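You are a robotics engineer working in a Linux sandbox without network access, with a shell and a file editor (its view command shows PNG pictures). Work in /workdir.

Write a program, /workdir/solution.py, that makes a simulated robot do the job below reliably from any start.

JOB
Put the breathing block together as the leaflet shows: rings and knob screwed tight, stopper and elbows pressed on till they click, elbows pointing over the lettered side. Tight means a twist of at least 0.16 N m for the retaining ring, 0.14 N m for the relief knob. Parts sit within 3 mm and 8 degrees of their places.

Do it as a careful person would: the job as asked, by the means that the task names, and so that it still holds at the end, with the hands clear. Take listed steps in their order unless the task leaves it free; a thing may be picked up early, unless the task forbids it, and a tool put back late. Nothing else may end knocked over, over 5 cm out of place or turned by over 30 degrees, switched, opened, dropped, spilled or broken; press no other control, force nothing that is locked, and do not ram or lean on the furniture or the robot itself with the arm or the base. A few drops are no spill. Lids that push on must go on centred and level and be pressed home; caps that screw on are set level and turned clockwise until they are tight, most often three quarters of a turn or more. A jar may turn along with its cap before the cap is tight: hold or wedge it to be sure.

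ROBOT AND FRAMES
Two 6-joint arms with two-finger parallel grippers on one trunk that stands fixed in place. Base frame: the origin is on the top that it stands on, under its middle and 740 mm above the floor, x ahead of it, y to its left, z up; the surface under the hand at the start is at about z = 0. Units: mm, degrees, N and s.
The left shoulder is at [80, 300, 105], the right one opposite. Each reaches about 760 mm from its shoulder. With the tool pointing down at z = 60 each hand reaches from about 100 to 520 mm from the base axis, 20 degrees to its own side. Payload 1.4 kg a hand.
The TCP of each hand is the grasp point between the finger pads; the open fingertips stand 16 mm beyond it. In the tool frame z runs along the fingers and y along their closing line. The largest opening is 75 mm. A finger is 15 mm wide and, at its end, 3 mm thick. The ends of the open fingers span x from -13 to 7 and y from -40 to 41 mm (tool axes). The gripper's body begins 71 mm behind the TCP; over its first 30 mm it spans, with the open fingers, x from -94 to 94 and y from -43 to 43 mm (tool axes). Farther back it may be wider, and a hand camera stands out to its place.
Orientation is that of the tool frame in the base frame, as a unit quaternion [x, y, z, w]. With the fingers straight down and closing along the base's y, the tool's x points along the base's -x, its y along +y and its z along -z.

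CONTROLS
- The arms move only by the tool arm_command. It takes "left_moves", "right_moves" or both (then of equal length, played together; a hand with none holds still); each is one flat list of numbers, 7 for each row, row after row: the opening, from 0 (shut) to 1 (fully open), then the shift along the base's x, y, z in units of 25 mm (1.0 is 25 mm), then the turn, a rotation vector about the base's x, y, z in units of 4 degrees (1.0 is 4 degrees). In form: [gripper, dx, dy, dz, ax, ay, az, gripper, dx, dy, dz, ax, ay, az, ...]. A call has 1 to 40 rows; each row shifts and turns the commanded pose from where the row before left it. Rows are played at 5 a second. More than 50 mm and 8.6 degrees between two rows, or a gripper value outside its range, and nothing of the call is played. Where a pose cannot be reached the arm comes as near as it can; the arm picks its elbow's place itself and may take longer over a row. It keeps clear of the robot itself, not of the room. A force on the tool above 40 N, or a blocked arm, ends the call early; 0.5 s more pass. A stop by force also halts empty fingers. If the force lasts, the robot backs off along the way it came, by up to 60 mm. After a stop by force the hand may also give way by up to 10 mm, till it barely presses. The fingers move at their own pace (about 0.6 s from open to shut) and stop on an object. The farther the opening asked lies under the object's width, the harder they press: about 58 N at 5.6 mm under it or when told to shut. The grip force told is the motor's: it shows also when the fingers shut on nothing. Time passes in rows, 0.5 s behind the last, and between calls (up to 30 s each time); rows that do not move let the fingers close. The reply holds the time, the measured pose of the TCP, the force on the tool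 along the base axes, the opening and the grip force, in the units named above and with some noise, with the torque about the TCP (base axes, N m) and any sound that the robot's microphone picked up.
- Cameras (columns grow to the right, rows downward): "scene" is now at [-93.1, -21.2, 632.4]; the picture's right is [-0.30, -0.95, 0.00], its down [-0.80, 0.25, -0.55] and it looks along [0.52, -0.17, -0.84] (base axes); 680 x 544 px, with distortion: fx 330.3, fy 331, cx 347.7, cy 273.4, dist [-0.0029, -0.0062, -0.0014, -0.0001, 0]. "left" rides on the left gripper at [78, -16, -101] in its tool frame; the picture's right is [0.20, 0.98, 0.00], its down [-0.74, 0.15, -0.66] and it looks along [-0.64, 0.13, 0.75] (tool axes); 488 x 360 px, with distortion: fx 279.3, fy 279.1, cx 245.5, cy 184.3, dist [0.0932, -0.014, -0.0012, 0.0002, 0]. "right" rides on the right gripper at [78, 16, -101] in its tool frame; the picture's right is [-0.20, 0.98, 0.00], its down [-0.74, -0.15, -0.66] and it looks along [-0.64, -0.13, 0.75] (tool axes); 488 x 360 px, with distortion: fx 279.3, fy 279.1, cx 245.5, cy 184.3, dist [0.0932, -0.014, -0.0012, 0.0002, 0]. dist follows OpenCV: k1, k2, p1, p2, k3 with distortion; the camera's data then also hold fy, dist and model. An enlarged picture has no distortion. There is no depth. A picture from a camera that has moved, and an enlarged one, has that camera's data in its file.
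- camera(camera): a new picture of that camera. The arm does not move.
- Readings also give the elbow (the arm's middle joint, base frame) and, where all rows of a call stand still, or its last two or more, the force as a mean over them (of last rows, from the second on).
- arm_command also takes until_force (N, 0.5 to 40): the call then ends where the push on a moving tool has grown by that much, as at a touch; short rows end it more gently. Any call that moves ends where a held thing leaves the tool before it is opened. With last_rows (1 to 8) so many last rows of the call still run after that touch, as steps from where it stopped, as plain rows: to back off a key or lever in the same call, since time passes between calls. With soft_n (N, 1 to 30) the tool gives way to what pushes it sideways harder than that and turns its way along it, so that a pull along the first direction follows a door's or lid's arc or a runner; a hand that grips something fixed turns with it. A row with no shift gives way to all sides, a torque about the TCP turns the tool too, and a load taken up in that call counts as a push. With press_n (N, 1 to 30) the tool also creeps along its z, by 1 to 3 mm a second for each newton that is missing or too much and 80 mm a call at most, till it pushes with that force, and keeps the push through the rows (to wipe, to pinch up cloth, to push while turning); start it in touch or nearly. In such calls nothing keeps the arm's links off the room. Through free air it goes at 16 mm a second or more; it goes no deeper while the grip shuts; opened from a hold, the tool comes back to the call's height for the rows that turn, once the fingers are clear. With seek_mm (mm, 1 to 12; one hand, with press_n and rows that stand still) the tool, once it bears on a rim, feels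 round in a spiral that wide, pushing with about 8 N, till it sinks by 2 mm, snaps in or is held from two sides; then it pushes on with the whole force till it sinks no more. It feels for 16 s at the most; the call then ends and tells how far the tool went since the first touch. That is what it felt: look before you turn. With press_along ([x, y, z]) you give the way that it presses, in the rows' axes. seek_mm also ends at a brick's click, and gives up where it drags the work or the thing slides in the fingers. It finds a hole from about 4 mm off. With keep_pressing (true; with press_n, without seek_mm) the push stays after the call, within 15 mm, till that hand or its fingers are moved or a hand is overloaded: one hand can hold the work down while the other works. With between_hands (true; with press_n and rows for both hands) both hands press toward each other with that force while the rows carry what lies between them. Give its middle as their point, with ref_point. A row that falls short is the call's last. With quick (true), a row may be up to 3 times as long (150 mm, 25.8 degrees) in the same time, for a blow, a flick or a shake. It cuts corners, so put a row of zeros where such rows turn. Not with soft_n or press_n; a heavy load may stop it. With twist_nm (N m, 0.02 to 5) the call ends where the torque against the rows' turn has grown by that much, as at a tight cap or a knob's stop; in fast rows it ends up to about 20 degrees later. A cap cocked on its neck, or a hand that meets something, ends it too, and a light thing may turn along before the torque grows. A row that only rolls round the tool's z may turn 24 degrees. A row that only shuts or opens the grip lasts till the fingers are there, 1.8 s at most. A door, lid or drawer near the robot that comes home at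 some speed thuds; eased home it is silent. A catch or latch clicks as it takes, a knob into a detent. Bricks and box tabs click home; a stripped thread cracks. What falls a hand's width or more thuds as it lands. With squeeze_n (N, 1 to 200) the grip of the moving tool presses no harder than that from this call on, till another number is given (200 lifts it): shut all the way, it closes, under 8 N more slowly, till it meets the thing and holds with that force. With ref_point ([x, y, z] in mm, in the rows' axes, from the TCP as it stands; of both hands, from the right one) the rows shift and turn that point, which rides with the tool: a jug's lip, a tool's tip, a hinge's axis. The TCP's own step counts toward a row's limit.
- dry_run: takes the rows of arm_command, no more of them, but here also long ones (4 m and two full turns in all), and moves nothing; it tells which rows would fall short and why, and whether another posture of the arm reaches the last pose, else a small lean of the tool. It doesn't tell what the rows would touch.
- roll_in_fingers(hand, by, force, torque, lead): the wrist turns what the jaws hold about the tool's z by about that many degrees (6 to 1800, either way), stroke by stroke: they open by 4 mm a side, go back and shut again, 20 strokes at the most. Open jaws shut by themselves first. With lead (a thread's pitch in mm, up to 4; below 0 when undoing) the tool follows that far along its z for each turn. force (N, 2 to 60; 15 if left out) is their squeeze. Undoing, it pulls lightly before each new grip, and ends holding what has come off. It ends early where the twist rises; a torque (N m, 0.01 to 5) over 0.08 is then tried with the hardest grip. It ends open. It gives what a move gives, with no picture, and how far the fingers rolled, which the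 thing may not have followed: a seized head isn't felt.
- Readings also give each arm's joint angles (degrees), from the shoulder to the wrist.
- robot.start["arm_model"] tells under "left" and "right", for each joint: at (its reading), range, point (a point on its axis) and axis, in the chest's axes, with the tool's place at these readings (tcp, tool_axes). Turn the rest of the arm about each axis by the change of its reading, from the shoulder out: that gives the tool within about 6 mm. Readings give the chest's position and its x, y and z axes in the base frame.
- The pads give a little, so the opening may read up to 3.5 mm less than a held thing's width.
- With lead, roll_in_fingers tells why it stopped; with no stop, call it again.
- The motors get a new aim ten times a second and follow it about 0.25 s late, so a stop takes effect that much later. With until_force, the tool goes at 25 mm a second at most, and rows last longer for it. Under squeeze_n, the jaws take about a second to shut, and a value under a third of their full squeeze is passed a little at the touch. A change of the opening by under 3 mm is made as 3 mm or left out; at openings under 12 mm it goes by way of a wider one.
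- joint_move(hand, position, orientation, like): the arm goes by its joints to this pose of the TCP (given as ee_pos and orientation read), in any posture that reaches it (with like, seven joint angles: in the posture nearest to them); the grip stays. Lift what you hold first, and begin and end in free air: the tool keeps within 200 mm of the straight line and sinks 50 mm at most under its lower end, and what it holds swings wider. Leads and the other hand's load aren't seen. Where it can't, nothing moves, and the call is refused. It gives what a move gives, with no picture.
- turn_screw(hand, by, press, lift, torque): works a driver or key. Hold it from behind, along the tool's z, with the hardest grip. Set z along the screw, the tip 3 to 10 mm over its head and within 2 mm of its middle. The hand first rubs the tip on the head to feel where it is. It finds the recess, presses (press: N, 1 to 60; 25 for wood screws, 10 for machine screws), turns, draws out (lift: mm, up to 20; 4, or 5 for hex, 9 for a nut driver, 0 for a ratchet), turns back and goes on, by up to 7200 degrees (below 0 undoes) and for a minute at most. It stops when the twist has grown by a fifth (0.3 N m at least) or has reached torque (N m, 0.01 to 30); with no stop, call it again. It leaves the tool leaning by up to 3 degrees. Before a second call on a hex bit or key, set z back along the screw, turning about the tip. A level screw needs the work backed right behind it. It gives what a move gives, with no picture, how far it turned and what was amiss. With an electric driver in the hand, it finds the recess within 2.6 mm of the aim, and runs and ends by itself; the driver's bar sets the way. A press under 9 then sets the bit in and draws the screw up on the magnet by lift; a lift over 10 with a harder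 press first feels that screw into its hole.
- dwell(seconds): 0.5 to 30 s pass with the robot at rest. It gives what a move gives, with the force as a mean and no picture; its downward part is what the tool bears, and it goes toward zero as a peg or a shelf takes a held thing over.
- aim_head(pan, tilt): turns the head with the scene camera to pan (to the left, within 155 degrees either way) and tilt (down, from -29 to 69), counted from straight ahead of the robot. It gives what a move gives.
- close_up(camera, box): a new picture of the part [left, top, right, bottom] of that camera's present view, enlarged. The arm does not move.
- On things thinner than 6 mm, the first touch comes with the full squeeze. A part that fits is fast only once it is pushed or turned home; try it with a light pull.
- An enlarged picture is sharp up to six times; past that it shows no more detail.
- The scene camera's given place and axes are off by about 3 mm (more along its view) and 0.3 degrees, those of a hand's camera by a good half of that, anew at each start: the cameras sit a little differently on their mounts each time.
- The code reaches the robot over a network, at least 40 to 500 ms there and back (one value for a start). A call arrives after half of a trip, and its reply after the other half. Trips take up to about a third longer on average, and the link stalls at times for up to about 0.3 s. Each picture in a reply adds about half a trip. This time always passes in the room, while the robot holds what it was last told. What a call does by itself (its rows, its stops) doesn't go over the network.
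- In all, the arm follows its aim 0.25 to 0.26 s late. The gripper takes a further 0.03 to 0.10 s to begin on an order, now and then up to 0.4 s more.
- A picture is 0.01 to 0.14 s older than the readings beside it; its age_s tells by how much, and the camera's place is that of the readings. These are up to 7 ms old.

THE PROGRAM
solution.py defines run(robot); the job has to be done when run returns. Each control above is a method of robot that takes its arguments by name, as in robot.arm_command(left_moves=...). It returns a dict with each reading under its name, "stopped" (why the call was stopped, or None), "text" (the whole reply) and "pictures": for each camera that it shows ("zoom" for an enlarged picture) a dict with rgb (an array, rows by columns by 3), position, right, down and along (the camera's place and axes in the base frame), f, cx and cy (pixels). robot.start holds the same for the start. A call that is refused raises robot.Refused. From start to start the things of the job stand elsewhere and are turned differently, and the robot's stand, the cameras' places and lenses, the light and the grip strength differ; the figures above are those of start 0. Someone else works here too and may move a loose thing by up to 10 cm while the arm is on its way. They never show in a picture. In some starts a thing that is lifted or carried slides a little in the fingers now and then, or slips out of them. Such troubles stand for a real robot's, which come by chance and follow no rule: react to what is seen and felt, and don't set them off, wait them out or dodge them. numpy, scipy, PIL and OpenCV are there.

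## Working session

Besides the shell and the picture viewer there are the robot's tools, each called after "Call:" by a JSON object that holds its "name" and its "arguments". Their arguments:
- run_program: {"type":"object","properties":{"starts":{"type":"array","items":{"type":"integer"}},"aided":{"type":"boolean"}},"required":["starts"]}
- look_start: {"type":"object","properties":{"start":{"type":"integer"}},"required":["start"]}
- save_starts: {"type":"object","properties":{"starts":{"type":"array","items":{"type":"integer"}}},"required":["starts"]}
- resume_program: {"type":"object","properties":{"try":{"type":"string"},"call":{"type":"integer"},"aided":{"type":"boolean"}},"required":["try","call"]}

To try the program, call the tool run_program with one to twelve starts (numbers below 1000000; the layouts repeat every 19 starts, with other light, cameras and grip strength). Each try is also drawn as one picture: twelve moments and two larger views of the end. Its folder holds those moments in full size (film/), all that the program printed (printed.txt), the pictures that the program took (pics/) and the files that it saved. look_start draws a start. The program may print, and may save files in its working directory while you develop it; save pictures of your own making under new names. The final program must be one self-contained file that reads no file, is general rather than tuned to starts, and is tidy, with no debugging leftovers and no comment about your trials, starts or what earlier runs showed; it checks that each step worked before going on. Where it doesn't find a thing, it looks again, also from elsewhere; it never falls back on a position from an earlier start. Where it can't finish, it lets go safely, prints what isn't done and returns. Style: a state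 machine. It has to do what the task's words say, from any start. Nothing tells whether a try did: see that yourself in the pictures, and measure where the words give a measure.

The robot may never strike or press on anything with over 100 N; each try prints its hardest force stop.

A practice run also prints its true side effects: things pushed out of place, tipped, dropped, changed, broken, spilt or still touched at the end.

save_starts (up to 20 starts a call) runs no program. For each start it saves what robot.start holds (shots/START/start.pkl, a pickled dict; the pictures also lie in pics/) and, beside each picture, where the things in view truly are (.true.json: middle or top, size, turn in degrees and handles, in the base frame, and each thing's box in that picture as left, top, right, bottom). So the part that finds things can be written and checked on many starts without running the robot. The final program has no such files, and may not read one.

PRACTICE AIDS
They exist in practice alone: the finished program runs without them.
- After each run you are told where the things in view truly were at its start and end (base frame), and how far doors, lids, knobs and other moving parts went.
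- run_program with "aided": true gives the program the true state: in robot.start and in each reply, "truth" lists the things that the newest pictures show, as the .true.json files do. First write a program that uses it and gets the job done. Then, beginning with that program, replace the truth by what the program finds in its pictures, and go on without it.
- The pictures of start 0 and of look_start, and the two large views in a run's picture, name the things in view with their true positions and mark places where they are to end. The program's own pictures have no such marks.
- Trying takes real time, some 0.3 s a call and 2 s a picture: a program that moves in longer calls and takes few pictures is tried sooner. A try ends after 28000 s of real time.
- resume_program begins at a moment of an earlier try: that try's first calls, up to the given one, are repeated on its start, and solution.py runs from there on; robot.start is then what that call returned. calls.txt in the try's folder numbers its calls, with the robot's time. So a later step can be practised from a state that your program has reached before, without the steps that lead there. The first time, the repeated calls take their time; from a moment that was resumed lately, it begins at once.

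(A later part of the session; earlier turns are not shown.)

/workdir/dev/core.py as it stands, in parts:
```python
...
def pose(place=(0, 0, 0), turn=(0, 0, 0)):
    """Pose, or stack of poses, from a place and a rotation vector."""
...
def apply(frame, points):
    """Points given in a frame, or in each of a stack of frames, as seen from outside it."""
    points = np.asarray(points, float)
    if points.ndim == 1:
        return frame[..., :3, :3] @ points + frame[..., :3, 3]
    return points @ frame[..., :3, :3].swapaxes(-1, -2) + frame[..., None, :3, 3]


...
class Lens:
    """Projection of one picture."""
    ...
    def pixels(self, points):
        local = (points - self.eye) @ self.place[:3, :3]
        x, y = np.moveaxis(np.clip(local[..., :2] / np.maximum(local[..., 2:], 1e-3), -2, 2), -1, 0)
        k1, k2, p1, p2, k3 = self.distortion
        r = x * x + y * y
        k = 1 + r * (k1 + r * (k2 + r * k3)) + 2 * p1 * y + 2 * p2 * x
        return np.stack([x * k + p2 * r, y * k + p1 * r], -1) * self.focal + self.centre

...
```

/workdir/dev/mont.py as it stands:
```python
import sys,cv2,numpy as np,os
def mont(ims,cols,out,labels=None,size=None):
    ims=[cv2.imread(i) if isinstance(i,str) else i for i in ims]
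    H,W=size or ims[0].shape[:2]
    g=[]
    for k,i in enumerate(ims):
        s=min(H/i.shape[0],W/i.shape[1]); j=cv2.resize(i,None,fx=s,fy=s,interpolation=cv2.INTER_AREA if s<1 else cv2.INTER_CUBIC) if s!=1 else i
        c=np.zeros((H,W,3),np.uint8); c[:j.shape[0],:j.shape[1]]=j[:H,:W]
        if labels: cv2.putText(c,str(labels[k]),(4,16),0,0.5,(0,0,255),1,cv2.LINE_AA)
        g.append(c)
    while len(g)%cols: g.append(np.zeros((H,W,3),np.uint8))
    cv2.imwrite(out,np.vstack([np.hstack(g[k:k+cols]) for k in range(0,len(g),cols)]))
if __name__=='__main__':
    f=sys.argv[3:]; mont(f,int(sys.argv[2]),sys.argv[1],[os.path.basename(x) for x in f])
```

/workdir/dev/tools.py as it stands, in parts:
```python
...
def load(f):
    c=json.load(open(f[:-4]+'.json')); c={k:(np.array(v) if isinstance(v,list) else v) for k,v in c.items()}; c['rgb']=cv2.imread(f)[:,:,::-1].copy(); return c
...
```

```bash
cd /workdir; sed -n '/^valve dome/,$p' runs/015_start12/notes.txt | grep -v "^ cal" | tr -s ' ' | cut -c1-150
```

```text
valve dome left yaw 0 clear 32.24 q [-0.36 35.63 76.33 53.95 -1.09 -3.78] t 84.3
 far 0.23 [ 3.38 -2.28 1.17 0.27 -0.33 -0. ]
 near 0.24 [ 0.03 -0.05 -0.49 0.24 -0.13 -0. ]
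 width 36.2 14.9 [ 1.46 0.41 -0.59 -0.13 -0.15 0.31]
 held 0.24 [-2.2 1.01 2.82 -0.65 -1.27 -0. ]
 over EXP valve clear 1.82 [-60.13 28.05 76.53 62.01 0.73 -2.06]
 held 0.27 [ 0.96 0.13 -2.58 -0.53 -0.94 -0. ]
 seen [ 1. -1.3 69.2 0. -0.3] F [ 0.5 -0.5 1.4] M 0.03 
 to 62.0 [-0. 0. 61.5 0.2 -0.3] F [0.6 0.1 0.2] M 0.05 
 to 51.0 [-0.5 1.1 51.2 0.3 -0.3] F [-0.1 -0.1 0.6] M -0.03 
 check 0.33 [ 1.44 -0.39 -0.89 -1.24 -1.04 0. ]
retaining ring left yaw -40 clear 8.41 q [-12.69 16.34 107.84 43.33 6.05 23.05] t 116.2
 far 0.62 [ 1.86 -1.45 1.77 0.21 -0.22 0. ]
 near 0.6 [ 0.22 -0.27 -0.51 0.06 -0.06 0. ]
 width 55.4 15.9 [ 0.12 -0.36 -1.6 -0.13 0.18 -0.59]
 held 0.14 [-0.4 1.13 1.24 -0.27 -1.03 0. ]
 over EXP valve clear 5.59 [-60.62 31.01 76.39 68.35 -13.65 -76.88]
 held 0.05 [-1. -4.29 1.89 0.32 -1.84 -0. ]
 seen [-4.2 1.5 83.3 2.2 -1. ] F [-0.8 0.9 13.5] M 0.05 
 to 71.5 [-2.6 1.7 80.3 2.1 -1.1] F [ 0. 2.2 24.1] M 0.06 
 turn 40 [-5.8 7.6 82.2 2.4 -2.5] F [-0.5 0.3 21.4] M 0.08 
 turn 80 [-3.8 11. 82.5 1.9 -2.9] F [-3.3 0.9 20.5] M 0.08 
 turn 120 [ 1.4 12.8 82.9 0.5 -3.4] F [-4.8 -0.7 17.2] M 0.07 
 turn 160 [ 7.2 11.1 83. -0.5 -2.7] F [-4.5 -0.7 15.2] M 0.07 
 regrip [-9.6 -4.9 83.9 3.1 0.9] F [ 1.9 0.6 11.5] M -0.01 
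 turn 200 [-10.6 1.2 83.6 2.1 -0.4] F [ 2.5 -3.4 13.7] M 0.06 
 turn 240 [-7.2 5.3 83.7 1.1 -0.8] F [ 1.8 -3.6 12.9] M 0.04 
 turn 280 [-1.6 5.5 83.9 -0.2 -0.8] F [-0.9 0.1 7.7] M 0.06 
 turn 320 [ 4.7 3.8 84.2 -1.3 -0.2] F [-1.7 0.1 6.1] M 0.04 
 regrip [ 1.2 1.7 84.5 -1.1 -0.5] F [-1.8 2.1 1.1] M -0.01 
 turn 360 [-1.7 6.5 84.9 -0. -2. ] F [ 1.6 -4.7 7.1] M 0.06 
 turn 400 [ 1.4 7.4 84.5 -1.2 -1.8] F [-3.9 2.2 2. ] M 0.01 
 turn 440 [ 6.9 8.5 84.4 -1.9 -2. ] F [-4.1 0.5 5.2] M 0.07 
 turn 480 [12.7 5.6 84.5 -2.9 -1.4] F [-4. 2.8 5.4] M 0.0 
 regrip [ 0.2 -1.3 84.9 -0.6 -0.1] F [-0.9 -2.1 3.1] M 0.02 
 turn 520 [-1. 2.7 84.9 -0.2 -0.9] F [-1.6 2. 0.4] M 0.02 
 turn 560 [ 1.5 5.9 84.3 -0.6 -1.3] F [-2.6 3.5 4.8] M 0.05 
 turn 600 [ 6.5 7.3 84.1 -1.6 -1.6] F [-3.7 1.4 6.9] M 0.06 
 turn 640 [12.1 5.6 84.5 -2.6 -0.9] F [-0.1 -2.1 9.6] M 0.05 
 regrip [-0.1 -0.8 84.7 -0.3 -0. ] F [ 2.6 -3.8 6.4] M 0.03 
 turn 680 [-1.7 3.7 84.7 -0. -1.1] F [-1. -1.9 3.4] M 0.05 
 turn 720 [-0.2 7.2 84.3 -0.4 -1.5] F [-4. 2.1 3.4] M 0.05 
 turn 760 [ 5.1 8.8 84.3 -1.4 -2. ] F [-2. -4.3 11.7] M 0.02 
 turn 800 [10.4 6.5 84.3 -2.2 -1.4] F [-4. 2. 5.9] M 0.04 
 regrip [-1.2 -0.5 84.6 0.1 -0.2] F [ 1.9 -3. 7.2] M -0.02 
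 turn 840 [-2.8 5. 84.5 0.5 -1.6] F [ 2.3 -3.3 9.5] M 0.03 
 turn 880 [ 0.1 7.4 84.3 -0. -1.9] F [ 0.1 -3.2 10. ] M 0.06 
 turn 920 [ 5.3 8.2 84.6 -1.3 -1.9] F [-5.1 0.7 4. ] M 0.06 
 turn 960 [10.9 5.6 84. -2.2 -1.1] F [-3.8 2.5 6.5] M 0.03 
 regrip [-1.2 -0.1 84.5 0.2 -0.2] F [ 0.8 -0.8 4. ] M 0.0 
 turn 1000 [-3.1 4.9 84.4 0.7 -1.6] F [ 1.3 -3.3 9. ] M 0.05 
 turn 1040 [-1.3 8.3 84. 0.2 -1.7] F [-3.1 1.7 7.5] M 0.04 
 turn 1080 [ 4. 9.8 83.8 -1. -2.1] F [-3.6 1.9 8.4] M 0.05 
 turn 1120 [ 9.4 7.2 84.4 -1.6 -1.7] F [-3. 0.6 7.6] M 0.03 
 regrip [ 2.3 3.3 83.7 -0.7 -1.1] F [-1.1 -0.6 1.6] M 0.01 
 turn 1160 [11.2 1.5 76.5 -2.9 -0.4] F [-0.1 -1.1 1.6] M 0.01 
 turn 1200 [10.5 -1. 76.9 -2.5 0.2] F [-3. 6.9 1.5] M -0.01 
 turn 1240 [14.5 -3.7 74.5 -3.3 0.9] F [0.3 0.7 4.2] M -0.01 
 turn 1280 [12.6 -4.7 74.1 -2.9 1.7] F [-1.6 5.2 -0.2] M 0.03 
 regrip [-2.2 1.2 75.9 0.2 -0.5] F [-2.3 2.9 -1.1] M 0.01 
 check 0.14 [ 1.29 -3.46 -5.98 1.17 1.61 0. ]
relief poppet left yaw -30 clear 32.89 q [-27.26 39.12 70.06 56.42 0.15 -0.9 ] t 343.8
 far 0.6 [ 3.67 -4.05 -0.78 0.04 -0.82 -0. ]
 near 0.63 [-0.67 -0.02 -0.66 -0.07 -0.15 -0. ]
 width 11.3 19.8 [ 0.82 -0.74 -1.1 -0.14 0.31 -0.27]
 held 0.59 [-0.76 1.03 -0.67 -0.38 -0.19 0. ]
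 over relief clear 1.4 [-63.1 10.51 103.34 52.4 0.62 -1.49]
 held 0.68 [ 0.16 -0.01 -0.3 -0.12 -0.08 0. ]
 seen [-0.3 -0. 64.5 0. -0.4] F [-0.2 -0.2 0.4] M -0.01 
 to 58.0 [ 1.6 -0.1 60.5 -0.2 -0.3] F [ 0.5 -1.3 11.7] M 0.0 
 to 44.0 [-7.2 1.6 45.2 1.6 -0.7] F [ 0.1 -1. 1.6] M -0.01 
 check 0.61 [ 0.76 -0.66 -0.36 0.26 0.14 -0. ]
relief spring left yaw -10 clear 30.7 q [-8.8 37.55 73.53 54.75 -0.53 -2.31] t 373.0
 far 0.03 [-16.61 3.77 -2.83 0. -0. 0. ]
 near 0.03 [-3.28 2.25 -1.7 -0.01 -0.01 0. ]
 width 0.0 30.0 [-0.43 0.42 -0.55 -0.03 -0.03 0.62]
 held 0.02 [-0.43 -1.51 0.44 0.08 -0.68 -0. ]
 over relief clear 3.64 [-62.87 9.66 103.77 52.35 1.49 3.68]
 held 0.03 [-2.93 -0.89 -1.41 -0.16 -0.4 0. ]
 seen [-0.1 -1.6 74.9 -0. -0.1] F [-0.6 -0.5 1.6] M 0.05 
 to 68.0 [-0. -1.4 67.5 -0. -0.1] F [-0.1 0.4 1. ] M 0.03 
 to 46.0 [ 1.6 -0.5 53. 0.5 -0.3] F [-1.1 2.4 22.9] M -0.01 
 check 0.15 [-0.89 0.22 -8.74 -1.39 -1.33 -0. ]
flow sensor left yaw -20 clear 27.75 q [-12.92 28.98 87.69 49.26 1.06 3.35] t 405.5
 far 0.65 [ 1.99 -1.7 1.64 0.45 -0.09 -0. ]
 near 0.62 [-0.14 0.25 -0.74 0.14 0.08 -0. ]
 width 17.0 14.8 [ 0.23 -0.07 -0.84 -0.02 -0.14 0.33]
 held 0.61 [-0. 0.66 0.08 -0.46 -0.23 0. ]
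 over EXP clear 5.21 [-50.25 24.96 85.45 54.69 0.49 -2.24]
 held 0.71 [ 0.01 -0.01 0.04 0.03 0.15 -0. ]
 seen [ 0. -0. 59.1 0.1 -0.2] F [-0.6 0.8 0.6] M -0.04 
 to 50.0 [ 0.4 0.1 50.7 0.2 -0.2] F [0.2 0.1 1.6] M -0.06 
 to 41.2 [ 0.8 -0.3 42.2 -0. -0.2] F [-3.5 3.7 3.8] M 0.0 
 check 0.65 [ 0.67 1.48 0.68 -0.15 -0.2 0. ]
hose elbow left yaw 65.0 clear 30.32 q [ -0.3 15.55 105.56 53.4 -14.69 -67.86] t 435.8
 far 0.38 [ 7.78 10.53 0.81 0.52 -0.04 -1.01]
 near 0.43 [-0.02 0.87 0.1 0.25 -0.01 -0.28]
 width 33.4 15.7 [-0.14 -0.4 -1.23 0.03 -0.03 -0.44]
 held 0.37 [ 0.62 0.9 -0.2 -0.79 -0.06 0. ]
 over EXP clear 9.28 [-50.18 31.18 74.56 74.96 13.87 84.84]
 held 0.42 [-0.02 0.01 0. -0.01 0.02 -0. ]
 seen [ 0.7 1. 71.6 -0.2 0.6] F [ 0.1 -1.1 1.8] M 0.03 
 to 66.0 [ 0.6 -0.3 63.4 -0.2 0.3] F [ 1.3 -3.5 0.4] M 0.06 
 to 64.0 [ 1.1 -0.4 61.6 -0.3 0.3] F [ 1.2 -3.5 0.5] M 0.01 
 to 62.0 [ 0.7 -0.7 60.4 -0.2 0.3] F [ 1.8 -2.7 1.3] M 0.03 
 to 60.0 [ 0.7 -0.6 58. -0.2 0.3] F [ 1.3 -1.5 0.2] M -0.01 
 to 58.0 [ 1.1 -0.7 55.4 -0.3 0.3] F [ 2.7 -2.8 0.8] M 0.01 
 to 56.0 [ 1.1 -0.7 54.2 -0.3 0.3] F [ 2.3 -2.4 0.8] M 0.0 
 to 54.0 [ 0.3 -0.7 52.8 -0.1 0.3] F [ 0.4 -1.3 0.4] M 0.0 
 to 52.0 [ 0.2 -0.7 50.5 -0.1 0.3] F [ 1.8 -2. -0.2] M 0.0 
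 to 50.0 [ 0.4 -0.4 48.6 -0.2 0.3] F [ 1.9 -2. 1.2] M 0.0 
 to 48.0 [ 0.9 -0.2 45.2 -0.2 0.2] F [ 1.9 -2.9 0.8] M 0.0 
 to 46.0 [ 0.1 0.3 43.1 -0.1 0.1] F [ 2.9 -3.3 0.1] M -0.01 
 to 44.0 [ 0.4 0.4 41.9 0. 0.1] F [ 1.6 -3.5 3.5] M -0.04 
 to 42.0 [ 0.3 0.7 41.5 0.1 0. ] F [ 0.3 -0.8 3. ] M -0.02 
 to 40.0 [ 0.4 0.3 41.2 0.1 0. ] F [ 2.8 -2.2 7.9] M 0.0 
 to 38.0 [ 0.5 0.3 40.7 0.5 0. ] F [ 1.7 -2.4 10.5] M -0.03 
 to 36.0 [ 0.3 0.2 40.2 0.6 0.1] F [ 1. -0.7 12.7] M -0.01 
 to 34.0 [ 0.4 0.1 39.7 0.7 0.1] F [-1.1 0.9 14.1] M 0.05 
 to 32.0 [-0.1 -0. 38.3 0.9 0.1] F [ 0.8 -0.5 17.9] M 0.0 heard: snap
 to 30.0 [ 0.1 0.6 37.7 0.6 0.1] F [-1.9 3. 17.1] M -0.03 
 to 28.0 [ 0.1 0.6 36.6 0.6 0.1] F [-0.6 0.4 19.5] M -0.04 
 to 37.6 [ 0.3 -0.2 38.3 0. 0. ] F [-4.3 3.5 -1.3] M 0.0 
 check 0.51 [-0.38 0.32 -1.75 0.09 0.02 1.5 ]
right mount 0.89 [ 2.12 1.29 -1.31 0.06 -0.11 0.05]
 err [-0.61 0.26 1.03 -2.54 -0.71 0.86 0.29 0.1 -0.11 -0.04 -5.46 0.39 -3.2 0.03 -1.68 -0. -0.62 -0.19 -4.25 -0.3 -0.1 0.03]
relief knob right yaw 10 clear 10.58 q [ 7. 5.48 119.21 42.93 -0.07 -4.34] t 517.2
 far 0.65 [-2.59 -1.04 1.63 0.49 -0.69 0. ]
 near 0.62 [-0.22 -0.16 -0.18 0.04 -0.05 0. ]
 width 43.0 14.7 [-0.19 0.77 -0.7 0.24 0.01 0.18]
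 held 0.64 [-0.11 -0.03 -0. -0.03 -0. 0. ]
 over relief clear 7.19 [ 62.35 14.54 98.02 67.02 -14.71 -84. ]
 held 0.69 [ 0.07 0. -0.05 0.02 0.06 -0. ]
 seen [ 0.9 -0.1 66.4 -0.1 -0.5] F [-0.5 -1.8 -0.9] M 0.01 
 to 61.5 [-0.3 0.5 59.9 0. -0.2] F [ 1.7 1.1 -0.3] M 0.04 
 to 59.0 [ 0.1 0.1 58.1 0. -0.1] F [0.9 0.3 0.4] M -0.01 
 to 56.5 [-0.6 0.3 57. 0.2 -0.1] F [2.3 2.4 7. ] M 0.03 
 turn 20 [-1.4 0.1 57.3 0.3 -0.1] F [0.4 0.2 1.7] M 0.12 
 turn 40 [-1.4 0.3 56.8 0.1 0. ] F [0.7 1.3 4.4] M 0.06 
 turn 80 [-0.8 1. 56.4 -0.1 -0. ] F [0.9 0.5 4.8] M 0.06 
 turn 120 [-0.1 1.5 56.1 -0.3 -0.2] F [ 0.3 -1.3 5.3] M 0.07 
 turn 160 [-0.3 0.9 55.8 -0.1 0.2] F [ 0.2 -3.3 2.5] M 0.04 
 regrip [-1. 0.1 56.4 -0.2 -0.2] F [-1.3 -2.2 0.6] M -0.02 
 turn 200 [-0.4 0.2 55.6 -0.1 0.4] F [0.3 1.9 7.7] M 0.02 
 turn 240 [-0.4 0.2 55.4 0.1 0.4] F [0.4 0.3 6.3] M 0.07 
 turn 280 [-0.5 0.8 54.9 0.2 0.4] F [ 0.2 -3.4 3.6] M 0.06 
 turn 320 [-0.2 0.9 54.8 0.3 0.2] F [-2.1 -6.2 5.7] M 0.05 
 regrip [ 0. 0.7 53.6 -0. -0.2] F [1.2 2.3 1.8] M -0.02 
 turn 360 [-0.7 -0.4 52.5 -0.2 0.3] F [0.5 2.9 9.2] M 0.06 
 turn 400 [-0.1 -0.4 52.8 -0.2 0.5] F [1.3 1.3 6.8] M 0.08 
 turn 440 [-0.8 -0.3 52.3 0.3 0.4] F [-0.9 -4.5 6.2] M 0.04 
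 turn 480 [-0.9 0.5 52.1 0.5 0.2] F [-0.9 -3.8 4. ] M 0.04 
 regrip [ 0.4 0.5 52.1 -0.1 -0.2] F [-1.4 -1.2 -0.3] M 0.0 
 turn 520 [ 0.3 -0.2 51.3 -0.1 0.1] F [0.6 1.4 7.4] M 0.05 
 turn 560 [-0.1 -0.4 51. -0.3 0.6] F [0.4 1.4 9.8] M 0.02 
 turn 600 [-0.4 -0. 50.7 0.2 0.2] F [-0.3 -3.2 6.1] M 0.06 
 turn 640 [-1.4 0.4 50.1 0.9 -0.1] F [0.6 0.4 8.4] M 0.04 
 regrip [ 0.4 0.6 49.4 -0.1 -0.3] F [ 0.3 1.3 -0.1] M -0.03 
 turn 680 [ 0.1 -0.6 48.8 -0.1 0.1] F [1.1 0.1 8.4] M 0.07 
 turn 720 [ 0.1 -0.9 48.3 0.1 0.4] F [ 1.1 -2.1 3. ] M 0.03 
 turn 760 [-0.9 -0.7 48. 0.2 0.4] F [ 0.9 -2.9 7.5] M 0.07 
 turn 800 [-1.3 0.3 47.5 0.7 0. ] F [1.9 0.6 7.6] M 0.07 
 regrip [-0.2 0.5 47.2 0.2 -0.5] F [-1.4 -1.3 -0.6] M -0.03 
 turn 840 [ 0.3 -0.1 46.7 0. 0.1] F [1. 1.6 7.5] M 0.04 
 turn 880 [-0.1 -0.3 46.2 0.1 0.2] F [ 1.2 -0.4 6.2] M 0.07 
 turn 920 [-0.5 0. 45.6 0.4 0. ] F [ 0. -3.4 3.2] M 0.04 
 turn 960 [-1.2 0.6 45.4 0.6 0.3] F [ 0.7 -2.5 6.8] M 0.07 
 regrip [ 0.9 0.9 45.3 0.1 -0.5] F [-1.2 -1.4 -0.5] M -0.03 
 turn 1000 [-0.7 -0.6 44.3 -0.2 0.3] F [0.6 1.3 8.9] M 0.08 
 turn 1040 [-0.4 -0.6 44.1 -0.1 0.4] F [0.4 0.2 7.2] M 0.05 
 turn 1060 [-0.4 -0.3 44. 0.1 0.2] F [ 0.3 -4. 5.9] M 0.12 
 turn 1080 [-1.2 -0.3 44. 0.3 0.1] F [ 0.5 -0.7 9. ] M 0.28 
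 turn 1100 [-3.8 -4.1 43.4 1.4 1. ] F [ 1.2 -3.4 5. ] M 0.5 
 check 0.65 [-1.5 -0.03 5.54 0.57 -0.75 0. ]
port stopper right yaw -10 clear 23.55 q [ -8.66 5.37 120.04 42.19 1.49 -0.25] t 703.1
 far 0.51 [-5.51 0.87 4.05 0.16 -0.35 0. ]
 near 0.46 [-0.31 -0.29 -0.36 0.08 -0.13 -0. ]
 width 25.0 14.4 [ 1.11 -0.01 -1.04 -0.03 0.16 0.85]
 held 0.44 [-0.03 0.36 0.61 -0.33 -0.09 0. ]
 over oxygen clear 6.07 [59.19 26.57 83.91 56.93 0.64 2.09]
 held 0.54 [-0.05 0.01 0.05 -0.07 -0.08 0. ]
 seen [ 1.1 -0.5 53.9 -0.4 -0.1] F [0.7 0.6 2.1] M 0.02 
 to 48.0 [ 0.7 0.2 51.9 -0.5 0.3] F [ 0.2 0. 11.8] M -0.02 
 to 46.0 [ 0.7 0.2 51.5 -0.5 0.4] F [-1.3 0.5 14. ] M 0.0 
 to 44.0 [ 0.5 0.5 51.2 -0.5 0.5] F [-1.5 0.1 15.9] M -0.02 
 to 42.0 [-0.6 5. 47.2 -0.4 -0.4] F [-2. -1.5 11.3] M 0.01 
 to 40.0 [-0.9 5.8 46.2 -0.3 -0.7] F [-1.7 -2.6 14.3] M -0.03 
 to 38.0 [-1. 7.1 43.4 -0.3 -1.1] F [-1.9 -0.5 12.9] M 0.02 
 to 36.0 [-1. 7.2 43.2 -0.3 -1.1] F [-1.4 -1.4 18.4] M -0.01 
 to 34.0 [-0.1 3.5 38.8 -0.5 -0.5] F [-0.8 0. 11.8] M -0.05 heard: snap
 to 32.0 [-0. 3.7 38.5 -0.5 -0.2] F [-0.8 -0.6 16.7] M 0.0 
 to 30.0 [-0. 3.7 37.4 -0.6 -0.1] F [-1.2 -1.7 17.9] M -0.01 
 to 28.0 [-0.1 3.6 36.4 -0.6 -0.1] F [-1.1 -1.5 18.8] M -0.02 
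 to 26.0 [ 0. 3.2 35.1 -0.6 0. ] F [-1.8 -1.7 19.4] M -0.01 
 to 36.1 [-0. 2.8 37.2 -0.4 -0.7] F [-3.8 -3.1 -5.7] M 0.06 
 check 0.56 [-2.1 -1.22 4.52 0.47 -0.28 0. ]
```

```bash
cd /workdir && sed -n '1,/^valve dome/p' runs/015_start12/notes.txt | tr -s ' ' | cut -c1-150; python - <<'E'
import sys; sys.path.insert(0,'dev')
from core import *; from tools import *
LOG,IMS,A=pickle.load(open('runs/015_start12/log.pkl','rb'))
for i,(s,r,q,T) in enumerate(LOG):
    if r.get('stopped') or 'heard' in r['text']: print(i,r['t'],r['stopped'],{k:v for k,v in r.items() if not k.startswith(('left','right','text','chest','head','truth'))})
print([(r['t'],r['left_grip_width']) for s,r,q,T in LOG if 28<r['t']<50 or 122<r['t']<140])
idx=[i for i,m in enumerate(IMS) if 'seat' in m[4]][1:]+[i for i,m in enumerate(IMS) if 'ining' in m[4]][1:3]+[i for i,m in enumerate(IMS) if 'elbow' in m[4]][1:3]+[i for i,m in enumerate(IMS) if 'stopper' in m[4]][1:]
mont([f'runs/015_start12/ov_{i:03d}.jpg' for i in idx],4,'tmp/m.png')
E
```

```text
left mount 0.89 [-2.12 -2.1 2.69 0.1 -0.05 0.04]
 cal 46 [0.49 0.46 0.49 0.52 0.54 0.57] [0. 0.01 0.01 0.01 0.01 0.01]
 cal 46 [0.49 0.46 0.49 0.52 0.54 0.57] [0.11 0.05 0.05 0.03 0.05 0.09]
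 cal 46 [0.5 0.46 0.49 0.52 0.54 0.57] [0.15 0.07 0.2 0.09 0.09 0.06]
 cal 46 [0.5 0.46 0.49 0.52 0.54 0.57] [0.13 0.05 0.19 0.07 0.07 0.05]
 err [-0.23 0.32 -0. -0.38 1.57 3.03 0.14 -0.08 0.16 -0.05 2.29 2.86 -2.92 0.45 -1.1 -0. -0.35 -0.01 -0.37 -0.2 0.03 0.06]
valve seat left yaw -30 clear 28.39 q [-30.37 1.47 122.37 41.8 -0.62 -3.91] t 18.7
 far 0.63 [ 3.24 1.03 -0.26 0.41 -0.09 0. ]
 near 0.61 [ 0.62 -0.6 0.18 0.03 -0.08 -0. ]
 width 30.2 14.5 [ 0.08 0.33 -1.06 -0.03 0.15 0.5 ]
 held 0.59 [-0.45 0.9 -0.22 -0.66 -0.12 0. ]
 over EXP valve clear 3.13 [-60.12 26.95 82.11 56.22 1.74 1.59]
 held 0.52 [ 0.01 0.02 -0.01 -0.08 -0.04 0. ]
 seen [-0.4 0.2 61. 0.1 -0.3] F [ 0.8 -1.9 -0.1] M 0.0 
 to 52.0 [-0.6 0.6 52.3 0.2 -0.3] F [ 1. -3. 0.4] M 0.03 
 to 42.0 [-0.6 -0.2 41.8 0.4 -0.4] F [ 1.9 -1.7 1.4] M 0.0 
 check 0.57 [ 0.68 0.03 0.34 0.23 0.09 -0. ]
valve disc left yaw -30 clear 16.71 q [-29.66 21.99 100.2 43.39 -0.45 -3.23] t 56.0
 far 0.6 [ 1. -1.31 0.19 0.25 -0.25 -0. ]
 near 0.5 [ 0.01 -0.54 0. 0.11 -0.16 -0. ]
 width 11.5 19.4 [0.71 0.14 0.35 0.04 0.07 0.4 ]
 held 0.58 [-0.82 0.6 0.94 -0.09 0.69 0. ]
 over EXP valve clear -5.25 [-60.32 25.97 80.07 58.53 0.39 -1.43]
 held 0.48 [-0.02 0.02 0.05 -0.09 -0.04 -0. ]
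 seen [ 0.2 0.8 83.3 -0. -0.3] F [ 0.4 -1.7 0.8] M 0.0 
 to 77.0 [-0.2 0.3 78.2 -0. -0.3] F [ 0.6 -1. 1.8] M -0.03 
 to 66.5 [ 1.2 -0.1 66.7 -0.2 -0.3] F [ 0.2 -0.8 1.6] M -0.01 
 check 0.57 [-0.92 0.86 0.64 -0.16 -0.14 -0. ]
valve dome left yaw 0 clear 32.24 q [-0.36 35.63 76.33 53.95 -1.09 -3.78] t 84.3
69 128.7 stopped in row 4 (left hand): the held thing left the tool; the commanded pose is now the measured one {'stopped': 'stopped in row 4 (left hand): the held thing left the tool; the commanded pose is now the measured one', 't': 128.7, 'stopped in row 4 (left hand)': 'the held thing left the tool; the commanded pose is now the measured one'}
260 481.6 None {'stopped': None, 't': 481.6, 'heard': 'snap'}
395 733.9 None {'stopped': None, 't': 733.9, 'heard': 'snap'}
[(29.0, 45.1), (30.0, 45.1), (32.0, 30.2), (33.4, 30.2), (35.3, 30.2), (37.7, 30.2), (39.3, 30.2), (40.8, 30.2), (42.0, 30.2), (43.9, 30.2), (45.7, 30.2), (123.3, 70.1), (124.3, 70.1), (126.3, 55.4), (128.7, 35.0), (130.4, 6.2), (133.2, 0.0), (134.5, 0.0), (135.9, 0.0), (137.2, 0.0), (139.1, 0.0)]
```

View /workdir/tmp/m.png

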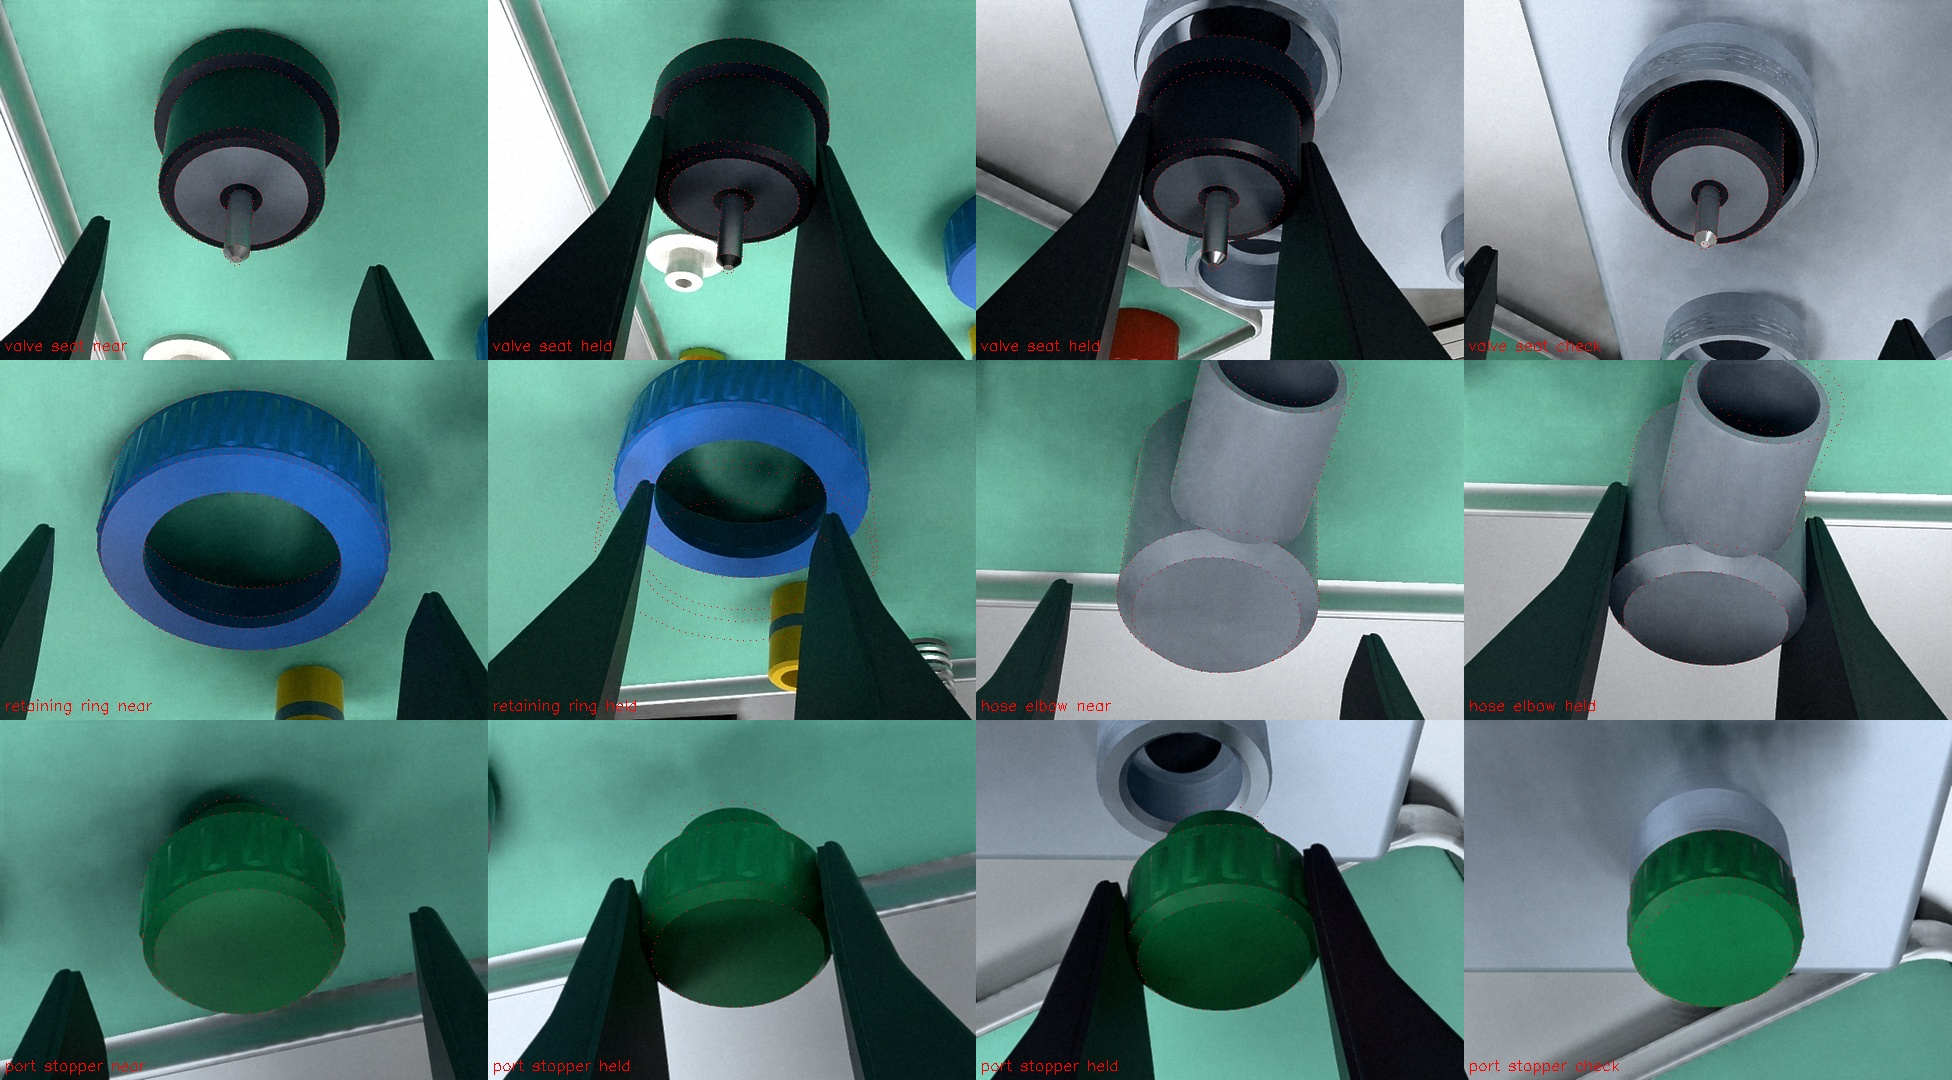

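```bash
cd /workdir && python - <<'E'
import sys; sys.path.insert(0,'dev')
from core import *; from tools import *
ims=[]
def ortho(c,F,xs,ys):
    P=apply(F,np.stack([*np.meshgrid(xs,ys),np.zeros((len(ys),len(xs)))],-1).reshape(-1,3)); uv=Lens(c).pixels(P).reshape(len(ys),len(xs),2).astype(np.float32)
    im=cv2.remap(c['rgb'][:,:,::-1].copy(),uv,None,cv2.INTER_LINEAR)
    for i,x in enumerate(xs):
        if x%50==0: cv2.putText(im,'|%d'%x,(i-2,12),0,.4,(0,0,255))
    for i,y in enumerate(ys):
        if y%50==0: cv2.putText(im,'_%d'%y,(0,i-1),0,.4,(0,0,255))
    return im
L=pose((529,-255,0),(0,0,-102))@pose((0,-96.5,0),(63,0,0))
a,b=[ortho(load(f'runs/008_start16/pics/{n}_zoom.png'),L,np.arange(-230,230,.5),np.arange(320,-20,-.5)) for n in ('010','011')]
ims.append(np.where(a.sum(2,keepdims=True)>0,a,b))
a,b=[ortho(load(f'runs/008_start16/pics/{n}_zoom.png'),pose((338,87,14),(0,0,-109)),np.arange(-170,170,.5),np.arange(170,-170,-.5)) for n in ('013','014')]
ims.append(np.where(a.sum(2,keepdims=True)>0,a,b))
cv2.imwrite('tmp/m.png',np.hstack(ims))
E
cat tmp/prof.py | head -50
```

```text
import sys; sys.path.insert(0,'dev')
from ex import *
from vis import *
from mont import mont
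L=pickle.load(open('runs/006_start2/log.pkl','rb')); V=L['views']
def seat(a=18.5,h1=8,b=15.7,c=1.2,H=26.2,g=12.6,gi=4,p=2.3,t=1.5,tr=.9,T=41,c0=1.4): return [[a-c0,0,0],[a,c0,1],[a,h1,1],[b,h1,1],[b,H-c,1],[b-c,H,1],[g,H,1],[gi,H,1],[p,H,1],[p,T-t,1],[tr,T,1],[0,T,0]]
def disc(a=13.5,h1=2,b=5.8,T=12,i=2.7,c=.3): return [[a,0,1],[a,h1,1],[b,h1,1],[b,T,1],[i,T,1],[i,0,0]]
def dome(a=22.5,h0=8,h1=11,b=18.4,c=1.5,cz=2.3,T=37,i=16.3,it=34.6,s=18.4,sc=1,i0=16.3): return [[s-sc,0,1],[s,sc,1],[s,h0,1],[a,h0,1],[a,h1,1],[b,h1,1],[b,T-cz,1],[b-c,T,1],[0,T,0],[0,it,0],[i,it,1],[i0,0,1]]
def sensor(a=9,c=1.2,z1=12,z2=16,T=28,i=5.5): return [[a-c,0,0],[a,c,1],[a,z1,1],[a,z2,1],[a,T-c,1],[a-c,T,1],[i,T,1],[i,0,0]]
def poppet(a=10.5,h1=3,b=5.8,c=1.2,T=32): return [[a,0,1],[a,h1,1],[b,h1,1],[b,T-c,1],[b-c,T,1],[0,T,0]]
def spring(a=10,i=7,T=30,t=2): return [[a,0,1],[a,t,1],[a,T-t,1],[a,T,1],[i,T,1],[i,T-t,1],[i,0,0]]
def ring(a=27.6,c=1.,T=16,i=18.5,t=3,w=23.7): return [[a,0,1],[a,T-c,1],[a-c,T,1],[i,T,1],[i,T-t,1],[w,T-t,0],[w,0,1]]
def elbow(a=17,c=3,cz=3,T=38): return [[a,0,1],[a,T-cz,1],[a-c,T,1],[0,T,0]]
def knob(a=21.6,c=2,cz=2,T=32,w=11): return [[a,0,1],[a,T-cz,1],[a-c,T,1],[w,T,1],[0,T,0]]
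def stopper(p=8.2,h1=10,a=12.6,c=1.2,T=21): return [[p,0,1],[p,h1,0],[a,h1,1],[a,T-c,1],[a-c,T,1],[0,T,0]]
import inspect
jobs=[(seat,(0,1),dict(a=18.5,T=41)),(disc,(2,3),dict(a=13.5,T=12)),(dome,(4,5),dict(a=22.5,T=37)),(sensor,(6,7),dict(a=9,T=28)),(poppet,(8,9),dict(a=10.5,T=32)),(spring,(10,11),dict(a=10,T=30)),(ring,(12,13),dict(a=27.6,T=16)),(elbow,(14,15),dict(a=17,T=38)),(knob,(16,17),dict(a=21.6,T=32)),(stopper,(18,19),dict(a=12.6,T=21))]
ims=[]
for fn,idx,anchor in jobs:
    if len(sys.argv)>1 and fn.__name__ not in sys.argv: continue
    sg=inspect.signature(fn).parameters; names=list(sg); g=np.array([sg[k].default for k in names],float); g0=g.copy()
    vs=[];Ms=[]
    for i in idx:
        t=V[i][0]; v=View(V[i][4],1.0); pr=np.array(fn(*g),float); best=None
        ch=channels(v,2.5)
        for dz in range(-14,7,2):
            M=inv(v.T)@frame(rv([-.3,-3.3,0]),[*t['centre'][:2],8]); M[:3,3]*=1+dz/M[2,3]
            C=inv(M)[:3,3]; P,T,I=outline(pr,C,1.); k=~blocked(pr,P,C); uv,n=normals(v,app(M,P[k]),T[k]@M[:3,:3].T)
            ok=(uv>0).all(1)&(uv<[v.w-1,v.h-1]).all(1); S=shifts(ch,uv[ok],n[ok],70); y,x=np.unravel_index(S.argmax(),S.shape)
            if best is None or S.max()>best[0]:
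                M[:2,3]+=(np.array([x,y])-70)*M[2,3]/v.f; best=(S.max(),M)
        vs.append(v);Ms.append(best[1])
    M0=[m.copy() for m in Ms]
    for it,(rch,sig) in enumerate([(5,1.5)]*8+[(3,.8)]*4):
        N=len(g)+6*len(vs); A=np.zeros((N,N)); b=np.zeros(N); out=[]
        for j,(v,M) in enumerate(zip(vs,Ms)):
            C=inv(M)[:3,3]; pr=np.array(fn(*g),float); nn=[60]*len(pr)
            P,T,I=outline(pr,C,nn); k=~blocked(pr,P,C) if fn is not dome else np.ones(len(P),bool); X=app(M,P[k]); uv,n=normals(v,X,T[k]@M[:3,:3].T)
            J=np.zeros((len(X),N)); c=X.mean(0)
            for a in range(len(g)):
                g2=g.copy(); g2[a]+=.01; P2=outline(np.array(fn(*g2),float),C,nn)[0]
                if len(P2)==len(P): J[:,a]=((v.pix(app(M,P2[k]))-uv)*n).sum(1)/.01
            J[:,len(g)+6*j:len(g)+6*j+6]=np.stack([((v.pix(X+e*.01)-uv)*n).sum(1)/.01 for e in np.eye(3)]+[((v.pix(X+np.cross(e,X-c)*np.radians(.01))-uv)*n).sum(1)/.01 for e in np.eye(3)],1)
            d,w=v.candidates(uv,n,rch,4); kk=w*np.exp(-d**2/(2*sig**2)); jj=kk.argmax(1); r=np.arange(len(jj)); e,kk=d[r,jj],kk[r,jj]
            A+=J.T@(J*kk[:,None]); b+=J.T@(kk*e); out.append((c,uv,kk))
            o=len(g)+6*j+3; A[o:o+3,o:o+3]+=np.eye(3)*.3; b[o:o+3]+=.3*logr(M0[j][:3,:3]@M[:3,:3].T)
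        for a,nm in enumerate(names):
            w=300 if nm in anchor else 3
            A[a,a]+=w; b[a]+=w*((anchor[nm]-g[a]) if nm in anchor else 0)
        x=np.linalg.solve(A+np.eye(N)*.01,b); g+=x[:len(g)]
```

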